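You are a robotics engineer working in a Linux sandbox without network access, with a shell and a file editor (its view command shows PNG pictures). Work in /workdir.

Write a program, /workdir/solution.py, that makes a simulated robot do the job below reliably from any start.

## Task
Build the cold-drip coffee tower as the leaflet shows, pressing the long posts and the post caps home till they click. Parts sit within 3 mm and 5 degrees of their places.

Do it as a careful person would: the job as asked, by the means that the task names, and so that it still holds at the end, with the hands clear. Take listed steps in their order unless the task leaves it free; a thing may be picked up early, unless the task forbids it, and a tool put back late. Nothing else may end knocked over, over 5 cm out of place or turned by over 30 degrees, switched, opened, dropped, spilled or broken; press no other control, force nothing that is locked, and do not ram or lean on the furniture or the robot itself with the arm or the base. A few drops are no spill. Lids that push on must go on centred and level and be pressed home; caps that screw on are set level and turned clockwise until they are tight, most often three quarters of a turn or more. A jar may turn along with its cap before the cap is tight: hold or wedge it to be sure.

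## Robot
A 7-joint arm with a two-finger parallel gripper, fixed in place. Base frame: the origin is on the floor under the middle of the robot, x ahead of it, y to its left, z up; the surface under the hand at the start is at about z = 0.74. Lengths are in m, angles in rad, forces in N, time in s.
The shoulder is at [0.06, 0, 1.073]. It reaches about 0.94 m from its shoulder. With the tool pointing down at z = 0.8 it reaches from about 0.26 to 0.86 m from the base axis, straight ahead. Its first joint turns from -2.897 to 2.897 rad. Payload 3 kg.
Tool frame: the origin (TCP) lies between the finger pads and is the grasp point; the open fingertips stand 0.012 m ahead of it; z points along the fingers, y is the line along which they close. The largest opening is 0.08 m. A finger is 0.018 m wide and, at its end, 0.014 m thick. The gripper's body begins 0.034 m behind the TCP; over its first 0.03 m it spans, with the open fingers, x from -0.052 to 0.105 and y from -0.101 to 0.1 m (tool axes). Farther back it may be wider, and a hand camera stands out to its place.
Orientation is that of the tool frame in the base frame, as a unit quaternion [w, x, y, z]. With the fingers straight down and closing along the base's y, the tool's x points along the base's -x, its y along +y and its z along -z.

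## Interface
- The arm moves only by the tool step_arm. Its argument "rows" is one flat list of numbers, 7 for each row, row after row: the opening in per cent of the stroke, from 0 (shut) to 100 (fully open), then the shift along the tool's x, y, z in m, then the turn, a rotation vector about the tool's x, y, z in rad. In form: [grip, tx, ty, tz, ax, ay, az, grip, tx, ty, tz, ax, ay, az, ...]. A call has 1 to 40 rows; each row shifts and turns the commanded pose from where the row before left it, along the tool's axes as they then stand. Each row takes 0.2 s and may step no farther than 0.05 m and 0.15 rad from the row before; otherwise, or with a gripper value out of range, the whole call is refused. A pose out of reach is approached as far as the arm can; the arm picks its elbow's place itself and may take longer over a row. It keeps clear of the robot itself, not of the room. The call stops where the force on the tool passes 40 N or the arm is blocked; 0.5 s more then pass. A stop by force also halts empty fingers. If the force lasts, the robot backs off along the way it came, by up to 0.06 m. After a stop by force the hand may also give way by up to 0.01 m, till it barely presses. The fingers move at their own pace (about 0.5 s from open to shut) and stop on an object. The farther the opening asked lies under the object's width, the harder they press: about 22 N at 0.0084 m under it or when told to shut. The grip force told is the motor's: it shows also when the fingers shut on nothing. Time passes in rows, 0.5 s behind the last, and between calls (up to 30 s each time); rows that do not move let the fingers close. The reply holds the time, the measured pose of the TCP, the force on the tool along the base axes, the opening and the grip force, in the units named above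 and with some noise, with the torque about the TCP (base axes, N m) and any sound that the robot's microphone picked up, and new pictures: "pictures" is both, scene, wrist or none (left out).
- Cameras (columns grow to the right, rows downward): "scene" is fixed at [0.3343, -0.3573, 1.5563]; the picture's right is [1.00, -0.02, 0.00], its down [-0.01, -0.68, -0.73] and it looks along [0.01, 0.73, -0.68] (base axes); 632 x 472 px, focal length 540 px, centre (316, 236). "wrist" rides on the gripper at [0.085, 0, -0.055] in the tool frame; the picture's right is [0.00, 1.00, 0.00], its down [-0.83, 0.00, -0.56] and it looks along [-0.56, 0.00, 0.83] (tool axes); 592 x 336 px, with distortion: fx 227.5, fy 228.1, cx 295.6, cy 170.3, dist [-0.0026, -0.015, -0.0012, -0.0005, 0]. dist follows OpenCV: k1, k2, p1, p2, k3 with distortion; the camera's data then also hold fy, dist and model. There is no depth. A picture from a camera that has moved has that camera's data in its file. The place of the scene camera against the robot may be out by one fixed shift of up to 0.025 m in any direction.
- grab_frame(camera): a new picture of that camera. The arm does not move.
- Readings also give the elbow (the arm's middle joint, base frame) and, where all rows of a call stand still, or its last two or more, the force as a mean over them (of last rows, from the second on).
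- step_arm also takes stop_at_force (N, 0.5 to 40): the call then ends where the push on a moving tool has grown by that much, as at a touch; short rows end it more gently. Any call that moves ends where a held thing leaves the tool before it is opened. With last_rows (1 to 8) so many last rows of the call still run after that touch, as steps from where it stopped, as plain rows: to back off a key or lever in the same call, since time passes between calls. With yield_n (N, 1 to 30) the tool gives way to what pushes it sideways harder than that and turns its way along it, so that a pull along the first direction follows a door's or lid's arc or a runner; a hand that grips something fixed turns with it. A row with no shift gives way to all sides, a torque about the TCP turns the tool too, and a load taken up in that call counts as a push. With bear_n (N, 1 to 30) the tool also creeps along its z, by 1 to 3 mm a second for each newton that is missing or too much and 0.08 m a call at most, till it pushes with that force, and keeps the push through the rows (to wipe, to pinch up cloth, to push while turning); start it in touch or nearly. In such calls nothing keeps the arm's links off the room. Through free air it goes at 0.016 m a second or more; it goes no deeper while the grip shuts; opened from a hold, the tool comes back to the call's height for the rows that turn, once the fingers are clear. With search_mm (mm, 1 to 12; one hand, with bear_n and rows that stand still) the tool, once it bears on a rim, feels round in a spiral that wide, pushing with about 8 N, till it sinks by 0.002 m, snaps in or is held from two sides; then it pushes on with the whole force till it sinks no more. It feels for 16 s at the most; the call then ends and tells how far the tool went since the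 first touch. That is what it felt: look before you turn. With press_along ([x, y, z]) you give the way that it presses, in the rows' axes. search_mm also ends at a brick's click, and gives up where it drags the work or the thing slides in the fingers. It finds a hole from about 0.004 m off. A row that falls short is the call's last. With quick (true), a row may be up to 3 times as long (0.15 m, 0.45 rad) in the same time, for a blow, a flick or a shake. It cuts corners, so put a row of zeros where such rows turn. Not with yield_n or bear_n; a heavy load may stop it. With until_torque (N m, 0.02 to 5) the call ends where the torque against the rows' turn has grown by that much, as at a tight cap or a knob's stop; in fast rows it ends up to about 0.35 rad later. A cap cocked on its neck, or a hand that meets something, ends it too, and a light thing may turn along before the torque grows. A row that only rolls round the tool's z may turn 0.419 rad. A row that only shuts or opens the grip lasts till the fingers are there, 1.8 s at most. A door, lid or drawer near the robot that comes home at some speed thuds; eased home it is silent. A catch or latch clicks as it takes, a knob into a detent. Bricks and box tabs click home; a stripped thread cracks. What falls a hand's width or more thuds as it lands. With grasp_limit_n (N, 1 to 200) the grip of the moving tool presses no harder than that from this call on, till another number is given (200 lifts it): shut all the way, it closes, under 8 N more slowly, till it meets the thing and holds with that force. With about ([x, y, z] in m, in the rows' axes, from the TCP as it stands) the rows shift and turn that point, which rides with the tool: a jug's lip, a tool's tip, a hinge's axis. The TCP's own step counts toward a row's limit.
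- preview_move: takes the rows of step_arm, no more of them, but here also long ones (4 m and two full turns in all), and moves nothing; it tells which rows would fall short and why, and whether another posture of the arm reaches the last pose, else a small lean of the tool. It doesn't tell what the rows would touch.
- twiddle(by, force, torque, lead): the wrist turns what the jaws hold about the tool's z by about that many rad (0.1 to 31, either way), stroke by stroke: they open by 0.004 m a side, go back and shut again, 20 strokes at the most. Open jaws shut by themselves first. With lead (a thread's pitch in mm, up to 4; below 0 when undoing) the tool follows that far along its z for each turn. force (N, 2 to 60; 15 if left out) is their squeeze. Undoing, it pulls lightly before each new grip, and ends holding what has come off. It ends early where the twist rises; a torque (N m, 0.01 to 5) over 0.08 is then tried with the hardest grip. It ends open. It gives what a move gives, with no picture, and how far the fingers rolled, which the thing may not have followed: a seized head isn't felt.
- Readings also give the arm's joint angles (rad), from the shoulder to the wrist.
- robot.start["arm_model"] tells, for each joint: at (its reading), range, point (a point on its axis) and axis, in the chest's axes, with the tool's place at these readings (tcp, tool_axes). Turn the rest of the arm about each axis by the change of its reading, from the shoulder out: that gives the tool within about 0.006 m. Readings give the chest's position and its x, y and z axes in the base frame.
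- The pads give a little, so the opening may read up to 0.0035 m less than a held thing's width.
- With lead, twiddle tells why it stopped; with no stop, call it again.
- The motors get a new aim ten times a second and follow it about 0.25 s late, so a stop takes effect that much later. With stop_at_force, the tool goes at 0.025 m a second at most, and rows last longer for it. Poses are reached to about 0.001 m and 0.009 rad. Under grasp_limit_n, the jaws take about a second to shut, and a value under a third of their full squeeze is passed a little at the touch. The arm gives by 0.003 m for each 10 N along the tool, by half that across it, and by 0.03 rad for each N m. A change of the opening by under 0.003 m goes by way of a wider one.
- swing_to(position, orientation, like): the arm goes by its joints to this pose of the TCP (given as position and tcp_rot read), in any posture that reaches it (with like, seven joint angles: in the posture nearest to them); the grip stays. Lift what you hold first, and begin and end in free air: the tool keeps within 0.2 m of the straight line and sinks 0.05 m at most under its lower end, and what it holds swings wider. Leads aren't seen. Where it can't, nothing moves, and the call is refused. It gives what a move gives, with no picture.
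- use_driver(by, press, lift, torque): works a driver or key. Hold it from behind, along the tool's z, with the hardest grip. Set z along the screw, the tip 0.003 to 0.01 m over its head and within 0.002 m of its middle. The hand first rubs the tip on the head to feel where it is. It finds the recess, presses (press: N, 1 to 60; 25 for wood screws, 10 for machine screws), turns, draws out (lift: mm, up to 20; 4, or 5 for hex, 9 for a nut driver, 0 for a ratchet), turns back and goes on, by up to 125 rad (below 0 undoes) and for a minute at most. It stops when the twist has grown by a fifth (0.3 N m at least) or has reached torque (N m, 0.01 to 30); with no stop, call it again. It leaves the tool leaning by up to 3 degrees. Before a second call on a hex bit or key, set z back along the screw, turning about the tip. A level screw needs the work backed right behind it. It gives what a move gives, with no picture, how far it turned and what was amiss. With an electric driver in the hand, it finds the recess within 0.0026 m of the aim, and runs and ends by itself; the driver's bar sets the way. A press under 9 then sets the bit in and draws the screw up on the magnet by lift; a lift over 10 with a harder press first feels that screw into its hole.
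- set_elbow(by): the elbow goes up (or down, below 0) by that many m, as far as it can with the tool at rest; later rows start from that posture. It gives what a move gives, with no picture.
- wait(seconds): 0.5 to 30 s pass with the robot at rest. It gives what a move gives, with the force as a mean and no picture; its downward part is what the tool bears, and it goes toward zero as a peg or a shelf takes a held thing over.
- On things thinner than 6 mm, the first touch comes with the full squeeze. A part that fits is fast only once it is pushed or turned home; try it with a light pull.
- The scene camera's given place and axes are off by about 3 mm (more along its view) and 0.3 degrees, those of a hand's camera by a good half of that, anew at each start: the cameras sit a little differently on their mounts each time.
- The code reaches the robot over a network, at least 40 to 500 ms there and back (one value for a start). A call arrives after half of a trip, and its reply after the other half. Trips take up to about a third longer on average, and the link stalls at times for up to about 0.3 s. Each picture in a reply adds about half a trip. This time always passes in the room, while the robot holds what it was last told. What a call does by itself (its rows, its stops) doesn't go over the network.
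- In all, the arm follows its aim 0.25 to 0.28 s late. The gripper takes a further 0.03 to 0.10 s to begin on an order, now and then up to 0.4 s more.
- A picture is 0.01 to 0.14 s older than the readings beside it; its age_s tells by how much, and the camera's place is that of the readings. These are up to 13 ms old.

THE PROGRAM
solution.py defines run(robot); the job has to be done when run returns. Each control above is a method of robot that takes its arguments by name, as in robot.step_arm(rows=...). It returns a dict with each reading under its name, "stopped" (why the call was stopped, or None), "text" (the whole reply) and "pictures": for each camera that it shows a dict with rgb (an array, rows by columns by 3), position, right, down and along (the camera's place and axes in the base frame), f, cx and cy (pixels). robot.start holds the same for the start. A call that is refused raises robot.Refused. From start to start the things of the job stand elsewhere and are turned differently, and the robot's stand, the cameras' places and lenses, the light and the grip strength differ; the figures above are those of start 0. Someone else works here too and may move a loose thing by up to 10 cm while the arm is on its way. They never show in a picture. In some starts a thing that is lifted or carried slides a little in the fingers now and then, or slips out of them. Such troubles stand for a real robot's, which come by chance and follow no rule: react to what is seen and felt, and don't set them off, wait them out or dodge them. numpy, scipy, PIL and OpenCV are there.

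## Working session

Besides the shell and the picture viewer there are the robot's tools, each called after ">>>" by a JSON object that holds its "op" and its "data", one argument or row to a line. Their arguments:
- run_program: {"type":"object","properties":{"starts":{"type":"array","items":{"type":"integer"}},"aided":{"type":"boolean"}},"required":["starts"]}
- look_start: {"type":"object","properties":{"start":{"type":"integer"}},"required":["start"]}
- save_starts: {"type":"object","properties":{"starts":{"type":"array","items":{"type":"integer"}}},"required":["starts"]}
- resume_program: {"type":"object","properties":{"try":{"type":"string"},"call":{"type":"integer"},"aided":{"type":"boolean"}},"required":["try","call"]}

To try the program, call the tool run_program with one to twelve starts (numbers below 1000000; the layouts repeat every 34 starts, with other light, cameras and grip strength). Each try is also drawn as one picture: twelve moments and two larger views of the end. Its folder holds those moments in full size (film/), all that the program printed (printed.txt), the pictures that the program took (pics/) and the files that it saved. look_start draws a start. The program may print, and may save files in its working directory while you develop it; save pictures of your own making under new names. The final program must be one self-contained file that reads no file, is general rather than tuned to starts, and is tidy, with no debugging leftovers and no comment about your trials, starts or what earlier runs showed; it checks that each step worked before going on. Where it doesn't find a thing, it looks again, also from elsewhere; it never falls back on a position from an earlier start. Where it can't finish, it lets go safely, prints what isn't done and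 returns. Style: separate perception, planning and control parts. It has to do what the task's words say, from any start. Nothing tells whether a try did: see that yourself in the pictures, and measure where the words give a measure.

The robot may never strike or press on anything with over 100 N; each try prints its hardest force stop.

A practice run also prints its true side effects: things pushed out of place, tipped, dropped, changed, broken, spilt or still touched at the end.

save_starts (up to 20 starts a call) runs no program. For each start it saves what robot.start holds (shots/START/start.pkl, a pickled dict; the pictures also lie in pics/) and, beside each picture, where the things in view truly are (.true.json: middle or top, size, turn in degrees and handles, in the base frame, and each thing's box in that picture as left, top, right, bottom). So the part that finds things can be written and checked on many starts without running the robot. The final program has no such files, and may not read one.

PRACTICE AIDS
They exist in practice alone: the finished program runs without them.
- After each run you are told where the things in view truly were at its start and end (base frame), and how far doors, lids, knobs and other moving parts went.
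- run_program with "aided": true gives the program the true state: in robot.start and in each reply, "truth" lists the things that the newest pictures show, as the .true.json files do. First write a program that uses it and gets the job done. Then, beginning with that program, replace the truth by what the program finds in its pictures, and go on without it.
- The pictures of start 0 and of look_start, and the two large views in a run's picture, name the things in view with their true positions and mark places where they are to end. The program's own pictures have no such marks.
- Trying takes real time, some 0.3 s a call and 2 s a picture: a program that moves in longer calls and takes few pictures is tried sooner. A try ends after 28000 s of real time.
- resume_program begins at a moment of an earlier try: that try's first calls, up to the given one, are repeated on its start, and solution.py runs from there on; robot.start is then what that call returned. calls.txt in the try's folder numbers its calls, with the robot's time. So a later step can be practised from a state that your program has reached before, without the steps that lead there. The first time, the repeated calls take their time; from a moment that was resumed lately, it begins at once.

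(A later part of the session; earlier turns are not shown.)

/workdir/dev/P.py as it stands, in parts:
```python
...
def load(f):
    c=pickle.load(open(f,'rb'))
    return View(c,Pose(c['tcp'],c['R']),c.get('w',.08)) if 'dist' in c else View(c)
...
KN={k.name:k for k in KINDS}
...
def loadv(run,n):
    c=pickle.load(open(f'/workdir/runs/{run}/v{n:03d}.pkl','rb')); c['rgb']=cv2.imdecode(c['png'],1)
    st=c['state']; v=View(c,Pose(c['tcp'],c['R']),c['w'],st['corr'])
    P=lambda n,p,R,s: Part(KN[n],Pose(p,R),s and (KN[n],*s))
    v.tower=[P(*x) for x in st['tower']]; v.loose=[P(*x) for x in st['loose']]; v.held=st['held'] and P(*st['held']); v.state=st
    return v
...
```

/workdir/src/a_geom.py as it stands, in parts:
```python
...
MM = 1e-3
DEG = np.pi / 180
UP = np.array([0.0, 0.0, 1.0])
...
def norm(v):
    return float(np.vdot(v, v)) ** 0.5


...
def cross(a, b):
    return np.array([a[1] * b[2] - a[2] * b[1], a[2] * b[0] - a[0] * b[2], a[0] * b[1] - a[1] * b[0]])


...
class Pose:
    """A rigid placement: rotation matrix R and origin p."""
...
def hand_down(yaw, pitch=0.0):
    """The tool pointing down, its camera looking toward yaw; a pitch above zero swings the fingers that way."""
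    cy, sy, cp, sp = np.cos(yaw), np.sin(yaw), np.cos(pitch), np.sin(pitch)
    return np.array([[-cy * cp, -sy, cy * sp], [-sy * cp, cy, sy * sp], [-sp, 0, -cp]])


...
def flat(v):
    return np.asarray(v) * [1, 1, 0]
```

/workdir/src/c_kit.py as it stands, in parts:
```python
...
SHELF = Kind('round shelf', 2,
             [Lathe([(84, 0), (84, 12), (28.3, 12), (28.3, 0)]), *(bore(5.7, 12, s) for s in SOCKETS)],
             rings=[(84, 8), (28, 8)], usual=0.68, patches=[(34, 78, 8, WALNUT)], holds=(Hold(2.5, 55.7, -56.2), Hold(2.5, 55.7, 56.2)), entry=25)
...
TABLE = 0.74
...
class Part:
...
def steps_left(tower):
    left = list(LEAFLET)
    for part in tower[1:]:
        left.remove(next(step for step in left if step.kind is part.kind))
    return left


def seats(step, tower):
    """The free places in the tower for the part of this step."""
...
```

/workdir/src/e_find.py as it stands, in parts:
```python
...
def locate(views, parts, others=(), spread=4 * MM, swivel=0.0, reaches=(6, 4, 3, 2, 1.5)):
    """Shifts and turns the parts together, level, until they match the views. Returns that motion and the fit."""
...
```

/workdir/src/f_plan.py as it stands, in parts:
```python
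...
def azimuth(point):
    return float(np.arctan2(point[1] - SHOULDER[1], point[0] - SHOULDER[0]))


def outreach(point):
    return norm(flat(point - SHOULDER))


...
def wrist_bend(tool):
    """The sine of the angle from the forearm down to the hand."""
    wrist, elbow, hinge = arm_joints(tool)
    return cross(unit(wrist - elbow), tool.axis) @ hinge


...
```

```bash
cd /workdir; sed -n 364,372p runs/039_start139/calls.txt | cut -c1-260; grep "STOP" runs/039_start139/log.txt | cut -c300-900; echo; grep -n "TAKE\|TROUBLE\|HEARD\|ASTRAY\|CHECK\|PRESS\|SHOVE\|ADD" runs/039_start146/log.txt | sed -n 18,90p | cut -c1-200
```

```text
364 913.4 s step_arm
365 919.7 s step_arm
366 920.8 s step_arm
367 922.8 s step_arm
368 925.8 s step_arm
369 927.9 s step_arm
370 930.0 s step_arm
371 933.2 s step_arm
372 934.5 s step_arm
at 40 N', 'stopped in row 10: the force on the tool passed its limit at 40 N (the readings are from after the stop); the commanded pose is now the measured one']

81:  PRESS long post [521.4 575.9 198.5] [3.5]
84:  PRESS long post [632.7 603.2 198.5] [3.5]
87:  PRESS long post [600.7 493.8 198.5] [14]
90:  PRESS long post [521.4 575.9 198.5] [14]
93:  PRESS long post [632.7 603.2 198.5] [14]
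96:  PRESS long post [600.7 493.8 198.5] [3.5]
98:      HEARD  snap net 3 call 183 F [0.1 0.8 0. ] z 210.5
100:TAKE glass carafe call 184 t 469 at [510.  154.9   0. ] lean 0 pitch 0->0 turn 1->-3 hold 91 skew 0 cost 21.7 goal [585.  557.5  18.7] lean 0
114:TAKE funnel lid call 205 t 523 at [240.4 405.3   0. ] lean 0 pitch 0->0 turn -46->-3 hold 9 skew 0 cost 18.9 goal [584.9 557.1 115.7] lean 0
128:TAKE round shelf call 222 t 571 at [333.3 661.1   0. ] lean 0 pitch 0->0 turn 3->21 hold -56 skew 0 cost 0.7 goal [584.5 557.7 174. ] lean 0
142:TAKE grounds cylinder call 240 t 616 at [705.1 129.7   0. ] lean 0 pitch 0->0 turn -21->-3 hold 58 skew 0 cost 0.4 goal [584.6 557.1 168. ] lean 0
156:TAKE filter disc call 260 t 665 at [486.4 466.2   0. ] lean 0 pitch 20->20 turn -38->-3 hold 51 skew 0 cost 8.1 goal [586.1 557.4 192. ] lean 0
171:TAKE shower lid call 283 t 719 at [163.4 497.9   0. ] lean 0 pitch 0->0 turn 2->-3 hold 8 skew 0 cost 2.3 goal [585.7 556.9 236. ] lean 0
185:TAKE short post call 300 t 766 at [534.  340.5  18. ] lean 0 pitch 20->20 turn -87->-3 hold 108 skew 0 cost 3.6 goal [632.9 603.2 185.7] lean 0
199:TAKE short post call 319 t 811 at [569.4 297.1  18. ] lean 0 pitch 0->0 turn -61->3 hold 108 skew 0 cost 1.1 goal [520.9 574.9 185.7] lean 0
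213:TAKE short post call 337 t 856 at [604.8 253.7  18. ] lean 0 pitch 0->0 turn -66->41 hold 108 skew 0 cost 1.1 goal [600.7 493.2 185.7] lean 0
225:      HEARD  pop net 2 call 351 F [-1.2  0.1 -1. ] z 307.1
229:TAKE round shelf call 354 t 900 at [ 65.7 683.9   0. ] lean 0 pitch 0->0 turn -67->-82 hold -56 skew 0 cost 0.7 goal [584.3 556.4 291.3] lean 0
243:TAKE post cap call 372 t 955 at [346.4 405.7   0. ] lean 0 pitch -20->-20 turn 15->167 hold 3 skew 0 cost 10.7 goal [632.1 603.4 301.5] lean 0
254:      HEARD  snap net 3 call 387 F [1.5 0.7 1.4] z 318.2
257:  TROUBLE ('the post cap does not sit right',) call 390
262:  CHECK views [76] at [631.1 605.1 383.1] missing ['post cap']
264:  ASTRAY post cap views [76] -> None
267:  ASTRAY post cap views [77, 78, 79, 80, 81, 82, 83, 84, 85, 86, 87, 88, 89, 90, 91, 92, 93, 94, 95, 96, 97, 98, 99, 100] -> None
268:TAKE post cap call 440 t 1187 at [332.5 344.8   0. ] lean 0 pitch 20->20 turn -82->7 hold 3 skew 0 cost 10.2 goal [632.5 602.6 301.5] lean 0
305:  TROUBLE ('the post cap does not go in',) call 539
311:  ADD post cap [332.5 345.4   0. ] lean 0 to 0
314:  CHECK views [127] at [630.4 604.  343.5] missing ['post cap']
316:  ASTRAY post cap views [127] -> None
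321:  ASTRAY post cap views [128, 129, 130, 131, 132, 133, 134, 135, 136, 137, 138, 139, 140, 141, 142, 143, 144, 145, 146, 147, 148, 149, 150, 151] -> None
322:TAKE post cap call 601 t 1600 at [332.5 345.4   0. ] lean 0 pitch -20->-20 turn 68->187 hold 3 skew 0 cost 11.9 goal [630.6 602.4 301.5] lean 0
324:  TROUBLE ('the post cap is not where it was',) call 605
326:  CHECK views [153, 154, 155] at [328.3 350.4  52. ] missing ['post cap', 'post cap']
328:  ASTRAY post cap views [156, 157, 158, 153, 154] -> post cap [270.  303.9   0. ] lean 0 to 0
329:  ASTRAY post cap views [153, 154, 155] -> None
333:  ASTRAY post cap views [159, 160, 161, 162, 163, 164, 165, 166, 167, 168, 169, 170, 171, 172, 173, 174, 175, 176, 177, 178, 179, 180, 181, 182] -> post cap [631.3 602.8 301.4] lean 0 to 0
334:  ASTRAY post cap views [183, 184, 185, 180] -> post cap [631.2 602.8 301. ] lean 0 to 0
335:TAKE post cap call 674 t 1907 at [408.1 250.    0. ] lean 0 pitch 0->0 turn -6->-8 hold 3 skew 0 cost 6.5 goal [519.3 576.1 301.5] lean 0
346:      HEARD  snap net 4 call 690 F [-0.6  0.2  0. ] z 315.5
350:TAKE post cap call 693 t 1967 at [270. 304.   0.] lean 0 pitch 0->0 turn -15->61 hold 3 skew 0 cost 6.7 goal [599.3 493.2 301.5] lean 0
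361:      HEARD  snap net 5 call 708 F [ 0.6  0.5 -0.5] z 316.2
365:  PRESS post cap [600.3 492.1 323.5] [3.5]
368:  PRESS post cap [521.4 574.9 323.5] [3.5]
371:  PRESS post cap [632.9 602.7 323. ] [3.5]
374:  PRESS post cap [600.3 492.1 323.5] [8]
377:  PRESS post cap [521.4 574.9 323.5] [8]
380:  PRESS post cap [632.9 602.7 323. ] [8]
383:  PRESS post cap [600.3 492.1 323.5] [3.5]
385:      HEARD  snap net 6 call 747 F [ 0.9 -0.7 -0.5] z 335.7
387:TAKE water flask call 748 t 2101 at [863.1 232.2   0. ] lean 0 pitch 20->20 turn 4->-43 hold 90 skew 0 cost 2.9 goal [584.5 556.7 287.2] lean 0
403:TAKE flask lid call 768 t 2152 at [185.  772.5   0. ] lean 0 pitch 10->10 turn -1->-22 hold 9 skew 0 cost 3.4 goal [582.9 558.1 383.8] lean 0
420:TAKE valve needle call 791 t 2210 at [638.3 212.6   4. ] lean 0 pitch 27->27 turn 39->-33 hold 111 skew 0 cost 8.3 goal [584.1 558.1 296.5] lean 0
```

```bash
cd /workdir; sed -n 243,267p runs/039_start146/log.txt | cut -c1-220; sed -n 1,80p runs/039_start146/log.txt | grep "TAKE\|HEARD\|PRESS" | cut -c1-200; cat dev/t.py; cat dev/P.py; cat dev/plan.py | head -60
```

```text
TAKE post cap call 372 t 955 at [346.4 405.7   0. ] lean 0 pitch -20->-20 turn 15->167 hold 3 skew 0 cost 10.7 goal [632.1 603.4 301.5] lean 0
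    v72 locate post cap [-0.3  0.7 -0. ] sup 0.98 n 54
    settle 0.7/5
    v73 inhand firm [ 0.1  0.3  0.   0.1 -0.1  0. ] foot [-0.3 -0.  -0.1] sup 1.00 n 38 w 19.2
    v73 inhand loose [ 0.1  0.3 -0.  -1.4 -0.4  0. ] foot [-0.3 -0.  -0.1] sup 1.00 n 38 w 19.2
    feel 0 mm 8.0 N free F [-0.4 -0.  -0.1] w 19.2 foot [346.  406.7  30.5]
    v74 inhand firm [-1.2  1.7  0.   0.6  0.4  0. ] foot [-1.1  1.8 -0.4] sup 0.93 n 40 w 19.2
    v74 inhand loose [-1.4  1.4  0.5  3.4 -4.4  0. ] foot [-0.7  1.8 -0.8] sup 0.95 n 41 w 19.2
    v74 locate tower14 [ 0.2 -1.   1.4] sup 0.90 n 359
    feel -9 mm 3.5 N free F [ 0.1 -0.1 -1.1] w 19.2 foot [632.2 602.6 314.9]
    settle 0.8/6
      HEARD  snap net 3 call 387 F [1.5 0.7 1.4] z 318.2
    feel -17 mm 3.5 N touch F [1.5 0.7 1.4] w 19.2 foot [631.8 602.1 301.4]
    v75 locate post cap [ 0.7  0.9 -0. ] sup 0.48 n 25
  TROUBLE ('the post cap does not sit right',) call 390
    feel 0 mm 12.0 N free F [-0.1  0.1 -0.1] w 28.0 tip [634.6 607.4 371.8]
    v76 locate tower14 [0.2 0.1 0.3] sup 0.85 n 379
  follow_tower True [585.1 557.6   0. ]
    v76 locate round shelf [0.  0.  0.7] sup 0.91 n 190
  CHECK views [76] at [631.1 605.1 383.1] missing ['post cap']
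  take_in 1 views; missing ['post cap']
  ASTRAY post cap views [76] -> None
  take_in 12 views; missing ['post cap']
  take_in 24 views; missing ['post cap']
  ASTRAY post cap views [77, 78, 79, 80, 81, 82, 83, 84, 85, 86, 87, 88, 89, 90, 91, 92, 93, 94, 95, 96, 97, 98, 99, 100] -> None
TAKE long post call 42 t 120 at [588.8 361.9   5. ] lean 0 pitch 20->20 turn -65->-3 hold 165 skew 0 cost 3.9 goal [632.6 603.2  12.5] lean 0
  PRESS long post [632.2 603.2 198.5] (14, 22, 30)
      HEARD  snap net 1 call 65 F [-0.7 -0.9  1.5] z 210.4
TAKE long post call 66 t 203 at [626.7 315.4   5. ] lean 0 pitch 0->0 turn -50->2 hold 165 skew 0 cost 1.5 goal [521.  576.7  12.5] lean 0
  PRESS long post [521.2 576.6 198.5] (14, 22, 30)
      HEARD  snap net 2 call 87 F [ 0.1 -0.9  1.5] z 210.2
TAKE long post call 88 t 251 at [664.6 268.9   5. ] lean 0 pitch 0->0 turn 5->41 hold 165 skew 0 cost 1.3 goal [600.1 493.6  12.5] lean 0
  PRESS long post [600.7 493.8 198.5] (14, 22, 30)
      HEARD  snap net 3 call 115 F [-6.4 -6.3 24.1] z 210.3
      HEARD  pop net 2 call 116 F [ 0.  -0.2 -0.1] z 230.2
  PRESS long post [600.7 493.8 198.5] [3.5]
  PRESS long post [521.4 575.9 198.5] [3.5]
  PRESS long post [632.7 603.2 198.5] [3.5]
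  PRESS long post [600.7 493.8 198.5] [8]
  PRESS long post [521.4 575.9 198.5] [8]
  PRESS long post [632.7 603.2 198.5] [8]
  PRESS long post [600.7 493.8 198.5] [3.5]
exec(open('/workdir/dev/P.py').read())
ims=[]
for a in sys.argv[1:]:
    run,ns=a.split(':')
    ims+=[bgr(loadv(run,int(n))) for n in ns.split(',')]
tile(ims,3)
import pickle,sys,os
_src=''.join(open('/workdir/src/'+f).read() for f in sorted(os.listdir('/workdir/src')) if f.endswith('.py'))
exec(compile(_src,'all','exec'))
def load(f):
    c=pickle.load(open(f,'rb'))
    return View(c,Pose(c['tcp'],c['R']),c.get('w',.08)) if 'dist' in c else View(c)
def draw(view,traces,sc=3,pad=25,gam=.75):
    px=np.vstack([t.pixels for t in traces]); lo=np.maximum(px.min(0)-pad,0).astype(int); hi=(px.max(0)+pad).astype(int)
    im=np.clip((view.rgb/255)**gam*270,0,255).astype('uint8')[lo[1]:hi[1],lo[0]:hi[0],::-1]
    im=cv2.resize(im,None,fx=sc,fy=sc,interpolation=cv2.INTER_CUBIC)
    for t in traces:
        for i,p in enumerate(t.pixels):
            ok=t.found is None or (t.strength[i]>FAINT_EDGE and norm(t.found[i]-p)<1)
            cv2.circle(im,tuple(np.round(((p-lo+.5)*sc-.5)*16).astype(int)),16,(0,255,0) if ok else (0,0,255),-1,cv2.LINE_AA,4)
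    return im
def tile(ims,cols,out='/workdir/view/a.png',maxw=1800):
    h=max(i.shape[0] for i in ims);w=max(i.shape[1] for i in ims)
    ims=[cv2.copyMakeBorder(i,0,h-i.shape[0],0,w-i.shape[1],0) for i in ims]
    while len(ims)%cols: ims.append(ims[0]*0)
    m=np.vstack([np.hstack(ims[i:i+cols]) for i in range(0,len(ims),cols)])
    if m.shape[1]>maxw: m=cv2.resize(m,None,fx=maxw/m.shape[1],fy=maxw/m.shape[1],interpolation=cv2.INTER_AREA)
    cv2.imwrite(out,m)
np.set_printoptions(precision=2,suppress=True,linewidth=170)
import json
KN={k.name:k for k in KINDS}
def truth(s):
    T={}
    for f in ('scene','wrist'):
        for t in json.load(open(f'/workdir/shots/{s%34}/pics/000_{f}.true.json'))['things']:
            L=T.setdefault(t['name'],[]); P=standing([*t['centre'][:2],t['foot_top_z'][0]],t['yaw']*DEG)
            if all(norm(P.p-Q.p)>.005 for Q in L): L.append(P)
    return T
def fulltruth(s):
    T=truth(s); src=T.get('short post') or []
    yaw=(src or T['valve needle'])[0].yaw
    R=standing([0,0,0],yaw)
    if 'valve needle' in T: o=flat(T['valve needle'][0].p)-R([.109,0,0])
    else:
        m=sorted(src,key=lambda P:P.p@heading(yaw)); o=flat(m[1].p) if len(m)==3 else None
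    if o is not None:
        f=lambda u,v,z:standing(o+R([u*MM,v*MM,0])+UP*z,yaw)
        T['short post']=[f(u,0,.758) for u in(-56,0,56)]; T['long post']=[f(u,56,.745) for u in(-38,22,82)]; T['valve needle']=[f(109,0,.744)]
    return T
def loadv(run,n):
    c=pickle.load(open(f'/workdir/runs/{run}/v{n:03d}.pkl','rb')); c['rgb']=cv2.imdecode(c['png'],1)
    st=c['state']; v=View(c,Pose(c['tcp'],c['R']),c['w'],st['corr'])
    P=lambda n,p,R,s: Part(KN[n],Pose(p,R),s and (KN[n],*s))
    v.tower=[P(*x) for x in st['tower']]; v.loose=[P(*x) for x in st['loose']]; v.held=st['held'] and P(*st['held']); v.state=st
    return v
def bgr(v): return v.rgb[...,::-1].astype('uint8').copy()
_fe=fit_edges; _me=match_edges; _tr=[]
def match_edges(view,trace,reach): _me(view,trace,reach); _tr.append(trace)
def fit_edges(sightings,sigma,reaches):
    _tr.clear(); f=_fe(sightings,sigma,reaches); f.traces=_tr[-len(sightings):] if f.count else []; return f
import sys,time; sys.path.insert(0,'/workdir/dev')
from P import *
import os
def hull_spots(B):
    C=Chart([],B.tower[0].pose.p,.7); C.laid=lambda *a:(np.zeros((C.size,C.size)),np.zeros((C.size,C.size))); return C.table_points(B.parts)
def seen_spots(run,B):
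    corr=loadv(run,20).state['corr']; V=[loadv(run,n) for n in list(range(7))+list(range(7,17,2))+[17,18,19]]
    for v in V: v.camera=v.given.nudged(corr)
    return Chart(V,B.tower[0].pose.p,.7).table_points(loadv(run,20).tower+loadv(run,20).loose)
def bench_of(s):
    f=f'/workdir/dev/bench/{s%34}.pkl'
    T=fulltruth(s); B=Bench(); b=T['tower base'][0]; B.tower=[Part(BASE,standing(b.p,b.yaw+90*DEG))]
    B.rack=standing(flat(T['short post'][1].p)+UP*TABLE,T['short post'][1].yaw); B.loose=racked(B.rack,RACK_SLOTS)
    for k in KINDS[1:]:
        if not k.raised: B.loose+=[Part(k,standing(P.p,P.yaw+90*DEG)) for P in T[k.name]]
    if os.path.exists(f):
        d=pickle.load(open(f,'rb')); B.clutter=d['clutter']; B.loose=[p for p in B.loose if p.kind is not CAP]+[Part(CAP,standing(p)) for n,p in d['parts'] if n=='post cap']
    B.spots=hull_spots(B)
    while sum(p.kind is CAP for p in B.loose)<3: B.loose.append(Part(CAP,standing(free_poses(Part(CAP,Pose()),[Pose()],B,1)[0].p)))
    return B
def bench_from(run,n):
    v=loadv(run,n); st=v.state; B=Bench(); B.tower,B.loose=v.tower,v.loose; B.clutter=st['clutter']; B.spots=st['spots'] if np.shape(st['spots'])[1]==4 else seen_spots(run,B); B.rack=Pose(*st['rack']); B.slots=[(KN[k],u,w) for k,u,w in st['slots']]
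    return B
def nm(k): return k.name[:2]+k.name.split()[1][:2]
class Dry(Builder):
    """The job's logic with no robot."""
    def __init__(s,B): s.bench=B; s.changed=True; s.held=None; s.o=[]; s.arm=type('A',(),dict(clicks=99))(); s.tall=[]
    def choose(s,ways): return next(iter(ways),None)
    def take(s,way):
        s.bench.remove(way.part); s.way=way; g=way.path[0].inverse()@way.part.pose
        top=max((p@g).p[2] for p in way.path)-TABLE; s.tall.append(top) if way.part.kind is LONG_POST else 0
        s.tag=f'{nm(way.part.kind)}:{way.take.pitch/DEG:.0f}'+(f'>{way.put.pitch/DEG:.0f}h{way.take.hold.height:.0f}' if not way.part.upright else '')+f'/{way.cost:.0f}'
    def set_down(s,goal,grip,slot=None): s.bench.add(Part(s.way.part.kind,goal)); s.o.append(('LAY ' if goal.lean>1 else 'STAND ')+s.tag)
    def fit(s,step,way):
        s.bench.tower.append(Part(step.kind,way.goal.shifted(-step.drop*MM*UP)))
        if abs(way.take.pitch)>.4 or way.cost>25 or not way.part.upright: s.o.append(s.tag)
    def shove(s,part):
        for _,tool,end in shoves(part,s.bench):
            shift=end.p-tool.p
            s.o.append('SHOVE %.0f pitch %.0f'%(norm(shift)*1e3,attitude(tool)[1]/DEG)); part.pose=part.pose.shifted(shift-unit(shift)*.018); s.changed=True; return True
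        return False
    def review(s,p): s.changed=True
    def search(s): pass
    def press(s,*a): pass
    def secure(s): pass
    def go(s,stop=20):
        t=time.time()
        try:
            for _ in range(40):
                if len(s.bench.tower)<stop: s.advance(steps_left(s.bench.tower)[0])
        except (Trouble,Lost) as e: s.o.append(f'FAIL {e}')
        return ', '.join(s.o)+' | '+' '.join('%.0f'%(z*1e3) for z in s.tall)+' | %.0fs'%(time.time()-t)
if __name__=='__main__':
  for s in map(int,sys.argv[1:]):
    B=bench_of(s); print(s,'r%.2f'%outreach(B.tower[0].pose.p),Dry(B).go(),flush=True)
```

```bash
cd /workdir; for r in runs/03[4589]_start*; do echo -n "$r: "; grep -A1 -B0 "locate" $r/log.txt | awk '/locate [a-su-z]/{last=$0} /locate tower/{ if (prev ~ /locate [a-su-z]/) print prev } {prev=$0}' | awk '{n=$NF; s=$(NF-2); if (n<=30 || s<0.6) printf "%s %s(%s,%s) ", $3,$4,s,n}'; echo; done
```

```text
runs/034_start121: post cap(1.00,22) post cap(0.67,27) 
runs/034_start89: filter disc(0.57,103) water flask(0.59,316) 
runs/034_start90: post cap(0.77,30) post cap(0.87,30) post cap(0.73,30) 
runs/034_start91: post cap(0.83,29) post cap(0.93,30) post cap(0.90,29) 
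runs/034_start92: post cap(0.86,29) post cap(0.80,30) post cap(0.73,30) 
runs/034_start93: post cap(1.00,21) post cap(0.90,29) 
runs/034_start94: post cap(0.87,30) post cap(0.70,30) post cap(0.69,29) 
runs/034_start95: post cap(0.90,30) post cap(0.83,29) post cap(0.62,29) 
runs/034_start96: post cap(1.00,21) post cap(0.78,27) post cap(0.80,30) 
runs/034_start97: post cap(0.85,27) post cap(0.76,29) post cap(0.97,29) 
runs/034_start98: 
runs/034_start99: post cap(0.83,29) 
runs/035_start100: filter disc(0.55,82) post cap(0.77,30) post cap(0.70,30) water flask(0.55,318) 
runs/035_start101: post cap(0.80,30) post cap(0.87,30) post cap(0.55,29) 
runs/035_start102: post cap(0.80,30) post cap(0.90,30) post cap(0.67,30) 
runs/035_start103: post cap(0.90,30) post cap(0.90,30) post cap(0.55,29) 
runs/035_start104: post cap(0.86,29) post cap(0.86,29) post cap(0.79,29) 
runs/035_start105: post cap(0.76,29) post cap(0.76,29) post cap(0.86,29) water flask(0.57,312) 
runs/035_start106: post cap(0.87,30) post cap(0.83,30) 
runs/035_start107: post cap(0.80,30) post cap(0.77,30) 
runs/035_start108: post cap(0.80,30) post cap(0.73,30) post cap(0.70,30) 
runs/035_start109: post cap(0.80,30) post cap(1.00,23) post cap(0.76,29) 
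runs/035_start110: post cap(0.77,30) post cap(0.87,30) post cap(0.76,29) 
runs/035_start111: post cap(0.73,30) 
runs/038_start112: post cap(0.60,30) post cap(0.76,29) water flask(0.54,344) 
runs/038_start113: post cap(0.77,30) post cap(0.91,23) post cap(0.63,30) 
runs/038_start114: post cap(0.80,30) post cap(0.73,30) post cap(0.73,30) 
runs/038_start115: post cap(0.80,30) post cap(0.87,30) post cap(0.77,30) water flask(0.59,314) 
runs/038_start116: post cap(0.80,30) post cap(0.70,30) post cap(0.93,29) 
runs/038_start117: post cap(0.61,23) post cap(1.00,24) post cap(0.90,30) 
runs/038_start118: post cap(0.79,29) post cap(0.93,30) 
runs/038_start119: post cap(0.87,30) post cap(0.87,30) post cap(0.83,30) 
runs/038_start120: post cap(0.87,30) post cap(0.70,30) post cap(0.72,29) 
runs/038_start122: post cap(0.87,30) post cap(0.63,30) 
runs/038_start126: post cap(0.79,29) post cap(1.00,25) 
runs/038_start132: post cap(0.87,30) post cap(0.69,29) post cap(0.92,25) water flask(0.59,314) 
runs/039_start133: short post(0.59,68) post cap(0.70,30) 
runs/039_start134: post cap(0.87,30) post cap(0.83,30) post cap(0.80,30) water flask(0.59,310) 
runs/039_start135: post cap(0.79,29) post cap(0.79,29) post cap(0.72,29) valve needle(0.00,16) 
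runs/039_start136: post cap(0.90,29) 
runs/039_start137: post cap(0.79,29) post cap(0.83,30) post cap(0.67,30) 
runs/039_start138: short post(0.56,75) post cap(0.80,30) post cap(0.70,30) post cap(0.73,30) water flask(0.57,313) 
runs/039_start139: post cap(0.63,30) post cap(0.93,30) 
runs/039_start140: filter disc(0.55,85) post cap(0.80,30) post cap(0.70,30) 
runs/039_start141: post cap(0.87,30) post cap(0.72,29) 
runs/039_start142: post cap(0.87,30) post cap(0.83,29) post cap(0.77,30) 
runs/039_start146: post cap(0.76,29) post cap(0.80,30) 
runs/039_start180: post cap(0.62,26) post cap(0.67,30) post cap(0.73,30) water flask(0.54,336) 
```

```bash
cd /workdir; cat > dev/seatstat.py <<'EOF'
import sys; sys.path.insert(0,'/workdir/dev')
from P import *
import glob,re,collections
pos=collections.defaultdict(list); neg=collections.defaultdict(list)
for d in sorted(glob.glob('/workdir/runs/03[89]_start*')):
    run=d.split('/')[-1]; L=open(d+'/log.txt').read().splitlines(); checks=[]
    for a,b in zip(L,L[1:]):
        m=re.match(r'\s+v(\d+) locate (?!tower)([a-z ]+) \[.*sup (\S+) n (\d+)',a)
        if m and re.match(r'\s+v%s locate tower'%m[1],b): checks.append((int(m[1]),m[2],float(m[3]),int(m[4])))
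    for (n0,*_),(n,name,s,c) in zip(checks,checks[1:]):
        pos[name].append((s,c))
        v0=loadv(run,n0); v=loadv(run,n); step=next(st for st in steps_left(v.tower) if st.kind.name==name)
        seat=min(seats(step,v.tower),key=lambda P:norm(flat(P.p-v.tool.p)))
        mo,f=locate([v0],[Part(step.kind,seat)],v.tower,1.5*MM,0.01*(step.kind is SHELF))
        if f.count>12: neg[name].append((round(f.support,2),f.count))
for k in pos:
    p=np.array(pos[k]); q=np.array(neg[k] or [(0,0)])
    print(f'{k:18s} pos n={len(p)} sup',np.percentile(p[:,0],[0,5,25,50]),'count',np.percentile(p[:,1],[0,5,50]),' neg n=%d sup'%len(q),np.percentile(q[:,0],[50,75,95,100]))
EOF
OMP_NUM_THREADS=1 python dev/seatstat.py
```

```text
long post          pos n=48 sup [0.71 0.81 0.85 0.88] count [64. 66. 66.]  neg n=37 sup [0.11 0.17 0.22 0.3 ]
glass carafe       pos n=24 sup [0.85 0.85 0.87 0.9 ] count [148.  148.3 171.5]  neg n=24 sup [0.3  0.39 0.52 0.58]
funnel lid         pos n=24 sup [0.94 0.98 0.98 0.99] count [107. 108. 111.]  neg n=24 sup [0.31 0.33 0.37 0.38]
round shelf        pos n=48 sup [0.86 0.92 0.95 0.96] count [356.   392.35 407.5 ]  neg n=48 sup [0.17 0.2  0.25 0.3 ]
grounds cylinder   pos n=24 sup [0.71 0.72 0.75 0.77] count [244.   258.75 271.  ]  neg n=24 sup [0.17 0.18 0.25 0.28]
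filter disc        pos n=24 sup [0.55 0.6  0.66 0.69] count [84.  85.  94.5]  neg n=24 sup [0.43 0.46 0.54 0.58]
shower lid         pos n=24 sup [0.76 0.8  0.84 0.86] count [199.  199.3 208. ]  neg n=24 sup [0.34 0.35 0.39 0.47]
short post         pos n=72 sup [0.56 0.69 0.81 0.85] count [59.  68.  72.5]  neg n=60 sup [0.21 0.28 0.38 0.45]
post cap           pos n=71 sup [0.6  0.63 0.73 0.8 ] count [23. 25. 30.]  neg n=50 sup [0.21 0.33 0.45 0.53]
water flask        pos n=24 sup [0.54 0.54 0.6  0.61] count [291.   294.15 311.5 ]  neg n=24 sup [0.15 0.22 0.3  0.42]
flask lid          pos n=24 sup [0.9  0.91 0.91 0.93] count [127.   128.15 140.  ]  neg n=24 sup [0.4  0.42 0.45 0.45]
valve needle       pos n=23 sup [0.   0.7  0.78 0.83] count [16.  38.1 43. ]  neg n=23 sup [0.23 0.35 0.41 0.42]
```

```bash
cd /workdir; python dev/t.py 039_start146:75,76 039_start139:82,83,84,90
```

```text
(no output)
```

View /workdir/view/a.png

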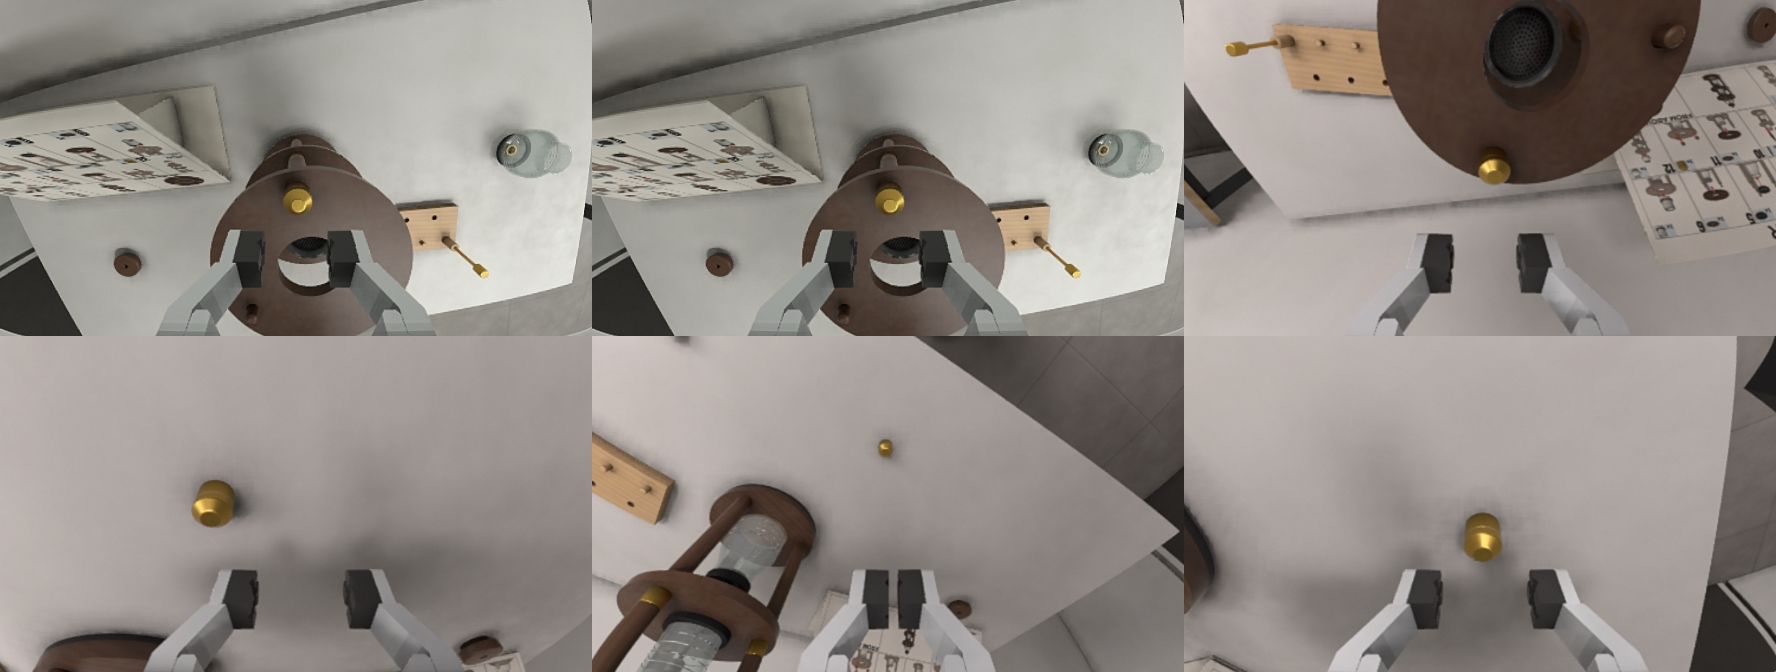

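```bash
cd /workdir; cat > dev/settlestat.py <<'EOF'
import sys; sys.path.insert(0,'/workdir/dev')
from P import *
import glob,re
R=[]
for d in sorted(glob.glob('/workdir/runs/03[4589]_start*')):
    L=open(d+'/log.txt').read().splitlines()
    for i,a in enumerate(L):
        m=re.match(r'TAKE ([a-z ]+) call.* at \[(.*?)\] lean (\d+) pitch (\S+)->\S+ turn (\S+)->\S+ hold (\S+)',a)
        if not m or int(m[3])>5: continue
        s=next((l for l in L[i+1:i+5] if 'settle' in l or 'STOP' in l),None)
        if not s: continue
        p=np.array(m[2].split(),float)*MM; k=KN[m[1]]
        if k is SHELF: continue
        tool=Pose(p+UP*(TABLE+(float(m[6])+12)*MM),hand_down(azimuth(p)+float(m[5])*DEG,float(m[4])*DEG))
        res=[float(x.split('/')[0]) for x in s.split()[1:]] if 'settle' in s else [9]
        R.append((wrist_bend(tool),outreach(p),float(m[4]),res[0] if res else 0,len(res),d[-12:],m[1]))
R.sort()
A=np.array([r[:5] for r in R])
for lo,hi in zip([-1,0,.1,.2,.3,.4,.5,.7],[0,.1,.2,.3,.4,.5,.7,1.1]):
    q=A[(A[:,0]>=lo)&(A[:,0]<hi)]
    if len(q): print(lo,hi,len(q),np.percentile(q[:,3],[50,90,100]),q[:,4].mean(), 'outreach',q[:,1].min(),q[:,1].max())
for r in R:
    if r[3]>2: print(['%.2f'%x for x in r[:5]],r[5:])
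EOF
OMP_NUM_THREADS=1 python dev/settlestat.py
```

```text
0.1 0.2 20 [0.55 1.   1.4 ] 1.7 outreach 0.3110933139750837 0.3441660209840594
0.2 0.3 33 [0.5 1.  1.7] 1.3333333333333333 outreach 0.3449133949269005 0.49395977569028837
0.3 0.4 65 [0.5  0.96 9.  ] 1.6615384615384616 outreach 0.2756697299305819 0.45374192003825264
0.4 0.5 87 [0.6 0.9 3.3] 1.632183908045977 outreach 0.3096049741202489 0.6337498717948589
0.5 0.7 188 [0.6 1.  1.8] 1.4946808510638299 outreach 0.24361584513327536 0.880404776225118
0.7 1.1 455 [0.6 1.  1.8] 1.5846153846153845 outreach 0.4966059302908091 0.8604454776451558
['0.33', '0.42', '0.00', '9.00', '1.00'] ('039_start139', 'post cap')
['0.33', '0.42', '0.00', '3.20', '2.00'] ('039_start139', 'post cap')
['0.46', '0.49', '0.00', '3.30', '4.00'] ('039_start139', 'post cap')
```

```bash
cd /workdir; grep -n "TAKE\|settle\|elbow" runs/039_start139/log.txt | cut -c1-150 | tail -32; sed -n 232,238p runs/039_start139/log.txt | cut -c1-150;  sed -n 266,282p runs/039_start139/log.txt | cut -c1-150; ls runs/039_start139 | head; ls runs/039_start139/film
```

```text
165:    settle 0.4/6 0.3/5
173:    settle 0.7/3 0.5/2
177:TAKE short post call 258 t 662 at [724.7 194.5  18. ] lean 0 pitch 0->0 turn -64->20 hold 108 skew 0 cost 1.0 goal [527.5 350.6 185.7] lean 0
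179:    settle 0.6/9 0.5/5
187:    settle 0.3/4
192:TAKE round shelf call 276 t 705 at [ 46.2 619.7   0. ] lean 0 pitch 0->0 turn -38->3 hold -56 skew 0 cost 0.3 goal [544.  414.5 291.3] lean 0
194:    settle 0.2/4
202:    settle 0.6/11 0.5/6
211:    settle 1.9/3 0.5/2
214:    settle 1.4/6 0.7/5 0.5/5
217:    settle 0.8/6 0.3/7
221:    settle 0.4/9 0.6/6 0.6/6 0.4/4
228:    settle 8.2/3 2.2/3 1.0/3 0.8/3 1.2/10
232:TAKE post cap call 340 t 844 at [366.  388.7   0. ] lean 0 pitch 0->0 turn -12->-2 hold 3 skew 0 cost 6.5 goal [606.2 436.4 301.5] lean 0
235:    settle 3.3/6 1.3/5 1.3/5 0.5/5
243:    settle 1.1/2 0.2/1
248:TAKE post cap call 362 t 899 at [304.3 338.6   0. ] lean 0 pitch 0->0 turn -4->21 hold 3 skew 0 cost 6.7 goal [530.2 351.6 301.5] lean 0
256:TAKE post cap call 381 t 974 at [304.2 338.7   0. ] lean 0 pitch 0->0 turn 56->21 hold 3 skew 0 cost 6.8 goal [530.2 351.6 301.5] lean 0
258:    settle 3.2/8 0.4/6
266:    settle 1.3/8 0.9/10 0.7/6 1.1/3 0.7/3
271:TAKE post cap call 401 t 1021 at [483.  139.3   0. ] lean 0 pitch 0->0 turn 2->21 hold 3 skew 0 cost 6.5 goal [494.3 459.7 301.5] lean 0
273:    settle 0.8/2
281:    settle 0.2/4 1.0/7 0.6/7
286:TAKE water flask call 420 t 1072 at [684.  -58.9   0. ] lean 0 pitch 0->0 turn -5->-4 hold 90 skew 0 cost 0.2 goal [543.4 416.1 287.2] lean 0
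288:    settle 0.4/4
297:    settle 0.8/3 0.6/3
301:TAKE flask lid call 438 t 1123 at [254.3 757.8   0. ] lean 0 pitch 0->0 turn -26->-4 hold 9 skew 0 cost 3.2 goal [543.9 416.7 383.8] lean 0
303:    settle 0.2/6 1.3/9 0.6/6
311:    settle 0.7/5
315:TAKE valve needle call 458 t 1174 at [752.8 149.6   4. ] lean 0 pitch 0->0 turn -0->-4 hold 111 skew 0 cost 4.3 goal [543.8 416.9 296.5] lean 0
317:    settle 0.4/4
325:    settle 0.5/4 0.7/3 0.5/7
TAKE post cap call 340 t 844 at [366.  388.7   0. ] lean 0 pitch 0->0 turn -12->-2 hold 3 skew 0 cost 6.5 goal [606.2 436.4 301.5] lean 0
    v79 locate post cap [ 0.2  0.2 -0. ] sup 0.96 n 52
    feel -59 mm 3.5 N touch F [ 0.  -1.1  0.8] w 37.7 tip [361.4 395.9   0.6]
    settle 3.3/6 1.3/5 1.3/5 0.5/5
    v80 inhand firm [-0.4  1.  -0.   0.1 -0.1 -0. ] foot [-0.4  1.  -0. ] sup 0.98 n 41 w 18.9
    v80 inhand loose [-0.9  4.4 -2.6  4.7 -0.9 -0. ] foot [-2.2  4.   2.6] sup 0.25 n 51 w 18.9
    feel 0 mm 8.0 N free F [ 0.1 -0.1 -0.3] w 18.9 foot [367.7 386.6  29.1]
    settle 1.3/8 0.9/10 0.7/6 1.1/3 0.7/3
      HEARD  snap, snap net 5 call 398 F [ 0.3  0.2 -0.1] z 317.2
    feel -18 mm 3.5 N touch F [ 0.3  0.2 -0.1] w 18.8 foot [531.  351.8 301.2]
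    v93 locate post cap [-0.8 -0.5  0. ] sup 0.63 n 30
    v93 locate tower16 [-0.4 -0.4 -3.7] sup 0.88 n 510
TAKE post cap call 401 t 1021 at [483.  139.3   0. ] lean 0 pitch 0->0 turn 2->21 hold 3 skew 0 cost 6.5 goal [494.3 459.7 301.5] lean 0
    v94 locate post cap [ 0.2  0.7 -0. ] sup 0.95 n 60
    settle 0.8/2
    v95 inhand firm [ 0.2  1.   0.   0.4 -0.2 -0. ] foot [-0.5  0.8 -0. ] sup 0.97 n 40 w 19.2
    v95 inhand loose [ 0.5  1.1 -0.2  5.8 -5.  -0. ] foot [-1.   0.9  0.2] sup 0.97 n 40 w 19.2
    feel 0 mm 8.0 N free F [-0.1  0.1 -0.1] w 19.2 foot [484.4 140.4  30.2]
    v96 inhand firm [ 0.3  0.6  0.   0.1 -0.3 -0. ] foot [-0.5  0.5 -0. ] sup 0.93 n 42 w 19.2
    v96 inhand loose [ 0.8  0.8 -0.4  1.8 -7.4 -0. ] foot [-1.1  0.5  0.3] sup 0.90 n 42 w 19.2
    v96 locate tower16 [-0.   0.4 -1.7] sup 0.80 n 528
    feel -17 mm 3.5 N free F [ 0.4  0.1 -0.8] w 19.2 foot [493.7 459.  316.2]
    settle 0.2/4 1.0/7 0.6/7
      HEARD  snap net 6 call 417 F [-0.6 -0.6 -0.6] z 316.2
calls.txt
film
film.png
log.txt
pics
printed.txt
solution.py
state_end.pkl
v000.pkl
v001.pkl
00_0s.png
01_36s.png
02_84s.png
03_156s.png
04_218s.png
05_306s.png
06_421s.png
07_582s.png
08_801s.png
09_940s.png
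10_1101s.png
11_1240s.png
```

```bash
cd /workdir; cat > dev/drift.py <<'EOF'
import sys; sys.path.insert(0,'/workdir/dev')
from P import *
import glob,re
for d in sys.argv[1:]:
    L=open(f'/workdir/runs/{d}/log.txt').read().splitlines(); out=[]; t=0
    for i,a in enumerate(L):
        t+=' touch ' in a
        m=re.match(r'TAKE ([a-z ]+) call.* at \[(.*?)\] lean (\d+) pitch (\S+)->\S+ turn (\S+)->\S+ hold (\S+)',a)
        if not m or int(m[3])>5 or m[1]=='round shelf': continue
        s=next((l for l in L[i+1:i+4] if 'locate' in l),None)
        if not s: continue
        c=pickle.load(open(f'/workdir/runs/{d}/v{int(s.split()[0][1:]):03d}.pkl','rb'))
        p=np.array(m[2].split(),float)*MM
        R=hand_down(azimuth(p)+float(m[5])*DEG,float(m[4])*DEG)
        out.append('%d:%.0f/%.0f'%(t,norm(np.cross(R[:,2],c['R'][:,2]))*1e3,norm(flat(c['tcp']-p))*1e3)); 
    print(d,' '.join(out))
EOF
python dev/drift.py 039_start139 039_start146 039_start134 039_start141 039_start142 039_start135; grep -rh "as was asked" runs/0[01]*/log.txt runs/0[01]*/printed.txt 2>/dev/null | cut -c1-600 | head -3
```

```text
039_start139 0:2/1 1:3/1 4:2/1 5:3/2 5:3/3 5:4/1 5:4/2 5:4/3 5:6/2 5:6/4 5:4/3 15:135/39 17:130/41 17:4/1 18:0/0 19:4/0 19:2/2 19:4/2
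039_start146 0:4/1 1:2/1 2:4/1 17:4/2 17:4/2 17:2/1 17:3/2 17:3/3 17:10/1 17:6/3 17:4/3 17:3/2 18:4/5 38:1/7 38:4/6 39:6/6 47:9/7 47:10/5 47:11/10
039_start134 0:7/0 3:7/1 4:3/1 5:2/2 5:3/3 5:4/4 5:6/6 5:4/6 5:6/8 5:4/7 5:4/7 5:2/7 6:6/8 7:6/7 8:2/9 8:3/9 8:6/8
039_start141 0:4/1 1:4/2 2:4/3 3:1/2 4:5/3 6:3/4 6:6/2 6:2/2 6:4/3 6:4/4 6:2/2 6:4/1 7:2/2 7:2/3 8:4/2 9:9/3 26:2/3 26:6/3 26:4/5
039_start142 0:3/1 1:0/2 3:6/1 4:2/2 4:6/3 4:3/4 4:4/2 4:4/2 4:6/2 4:2/2 4:0/2 4:3/2 5:2/3 6:2/2 7:3/3 7:2/3 7:6/3
039_start135 0:6/2 3:4/1 4:4/2 12:2/2 12:2/2 12:4/1 12:0/2 12:6/1 12:10/2 12:7/2 12:4/2 13:8/2 14:3/2 15:4/2 18:8/3 18:8/2 18:6/2
   >> ["stopped in row 6: the force on the tool changed by as much as was asked; the commanded pose now lies on the row's line, as far along as the tool got"]
   >> ["stopped in row 5: the force on the tool changed by as much as was asked; the commanded pose now lies on the row's line, as far along as the tool got"]
   >> ["stopped in row 5: the force on the tool changed by as much as was asked; the commanded pose now lies on the row's line, as far along as the tool got"]
```

```bash
cd /workdir; sed -n 200,232p runs/039_start139/log.txt | cut -c1-190; sed -n 290,342p runs/039_start139/calls.txt | awk '{printf "%s:%s%s ",$1,$2,($4=="step_arm"?"":"["$4"]")}'; echo; for r in runs/03[4589]_start*; do grep -H "settle" $r/log.txt | awk '{split($3,a,"/"); if (a[1]>2.5) print}' ; done
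```

```text
    v70 locate tower13 [-0.2  0.9 24.4] sup 0.65 n 540
    feel -9 mm 3.5 N free F [-0.4 -0.3 -0.8] w 55.6 foot [543.6 415.9 318.3]
    settle 0.6/11 0.5/6
    feel -27 mm 3.5 N touch F [ 1.3 -1.2  0.7] w 55.6 foot [543.5 414.7 312.7]
    feel -21 mm 8.0 N touch F [ 1.  -0.8 -1.2] w 55.6 foot [544.2 415.4 306. ]
    v71 SLIDE [ 0.   0.  -2.2]
    v72 slide [ 0.  0. -0.]
    v72 inhand firm [ 0.2  0.1  0.2 -2.7 19.8  2.4] foot [ 0.2  0.  -0.5] sup 0.54 n 289 w 55.6
    v72 inhand loose [-0.1 -0.2 -2.  11.7 72.6  0.5] foot [ 0.9  0.3 -0. ] sup 0.96 n 320 w 55.6
    v72 locate tower13 [ 0.1 -0.2  3.9] sup 0.67 n 601
    feel -11 mm 3.5 N free F [-0.4 -0.4 -1.3] w 55.6 foot [542.3 414.4 314.1]
    settle 1.9/3 0.5/2
    feel -27 mm 3.5 N touch F [-0.1 -0.3 -0.5] w 55.6 foot [542.8 415.5 313. ]
    feel -22 mm 8.0 N touch F [ 1.2 -0.5 -0.1] w 55.6 foot [542.4 415.5 310.8]
    settle 1.4/6 0.7/5 0.5/5
    feel -27 mm 3.5 N touch F [ 0.1 -1.  -0.1] w 55.6 foot [542.7 414.  312.4]
    feel -21 mm 8.0 N touch F [ 0.1 -0.3  0.3] w 55.6 foot [542.1 415.  311.1]
    settle 0.8/6 0.3/7
    feel -26 mm 3.5 N touch F [-0.3 -0.7 -0.4] w 55.6 foot [544.8 418.3 313.2]
    feel -22 mm 8.0 N touch F [-0.2 -0.6  0.8] w 55.6 foot [544.9 417.7 313.1]
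    feel -2 mm 3.5 N free F [ 0.3 -0.2 -1.3] w 55.6 foot [544.3 413.3 318.3]
    settle 0.4/9 0.6/6 0.6/6 0.4/4
    feel -26 mm 3.5 N touch F [0.  0.1 0.4] w 55.6 foot [543.1 413.2 312.6]
    feel -21 mm 8.0 N touch F [ 0.7 -1.2 -0.7] w 55.6 foot [543.3 414.3 310.7]
    v77 inhand firm [ 0.  -0.2  0.3  4.8 -0.2 -1.1] foot [-0.1 -0.1 -0.5] sup 0.97 n 318 w 55.6
    v77 inhand loose [-0.  -0.2  0.3  4.6 -0.1 -1.1] foot [-0.  -0.1 -0.6] sup 0.97 n 317 w 55.6
    v77 locate tower13 [ -0.6  -0.  -45.9] sup 0.72 n 602
    feel -25 mm 3.5 N free F [ 0.3  0.7 -0.8] w 55.6 foot [542.2 418.5 302. ]
    settle 8.2/3 2.2/3 1.0/3 0.8/3 1.2/10
    feel -27 mm 3.5 N free F [ 0.6 -0.4 -1.6] w 55.6 foot [543.  418.  292.6]
    v78 locate round shelf [-0.1  1.3 -1.7] sup 0.97 n 388
    v78 locate tower14 [-0.1  1.3 -2.2] sup 0.84 n 588
TAKE post cap call 340 t 844 at [366.  388.7   0. ] lean 0 pitch 0->0 turn -12->-2 hold 3 skew 0 cost 6.5 goal [606.2 436.4 301.5] lean 0
290:750.9 291:752.2 292:754.3 293:758.2 294:759.4 295:761.8 296:764.3 297:765.8 298:767.0 299:770.4 300:771.9 301:773.2 302:775.2 303:778.2 304:779.4 305:781.7 306:783.0 307:784.4 308:785.7 309:787.8 310:790.7 311:791.8 312:794.1 313:795.5 314:796.8 315:798.8 316:800.9 317:802.0 318:804.4 319:805.8 320:806.9 321:808.3 322:809.6 323:810.9 324:813.0 325:816.0 326:817.1 327:819.4 328:821.9 329:823.4 330:824.4 331:828.0 332:830.0 333:831.3 334:832.6 335:833.9 336:835.2 337:838.9 338:840.2 339:842.5 340:843.6 341:848.6 342:857.4 
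runs/035_start100/log.txt:    settle 2.8/4 1.2/4 0.9/5 1.0/5 0.8/5
runs/035_start107/log.txt:    settle 2.6/1 1.2/2 0.3/2
runs/038_start116/log.txt:    settle 3.3/2 0.7/2 0.5/2
runs/038_start117/log.txt:    settle 2.9/5 0.3/5
runs/038_start117/log.txt:    settle 2.6/2 0.5/2
runs/038_start122/log.txt:    settle 2.8/2 0.3/2
runs/039_start133/log.txt:    settle 3.5/2 1.2/5 0.6/2 0.3/2
runs/039_start134/log.txt:    settle 2.6/3 0.8/3 0.4/8
runs/039_start134/log.txt:    settle 3.6/4 0.2/10 0.2/3
runs/039_start134/log.txt:    settle 2.8/11 0.7/10 1.0/4 0.7/4 0.6/5
runs/039_start139/log.txt:    settle 8.2/3 2.2/3 1.0/3 0.8/3 1.2/10
runs/039_start139/log.txt:    settle 3.3/6 1.3/5 1.3/5 0.5/5
runs/039_start139/log.txt:    settle 3.2/8 0.4/6
```

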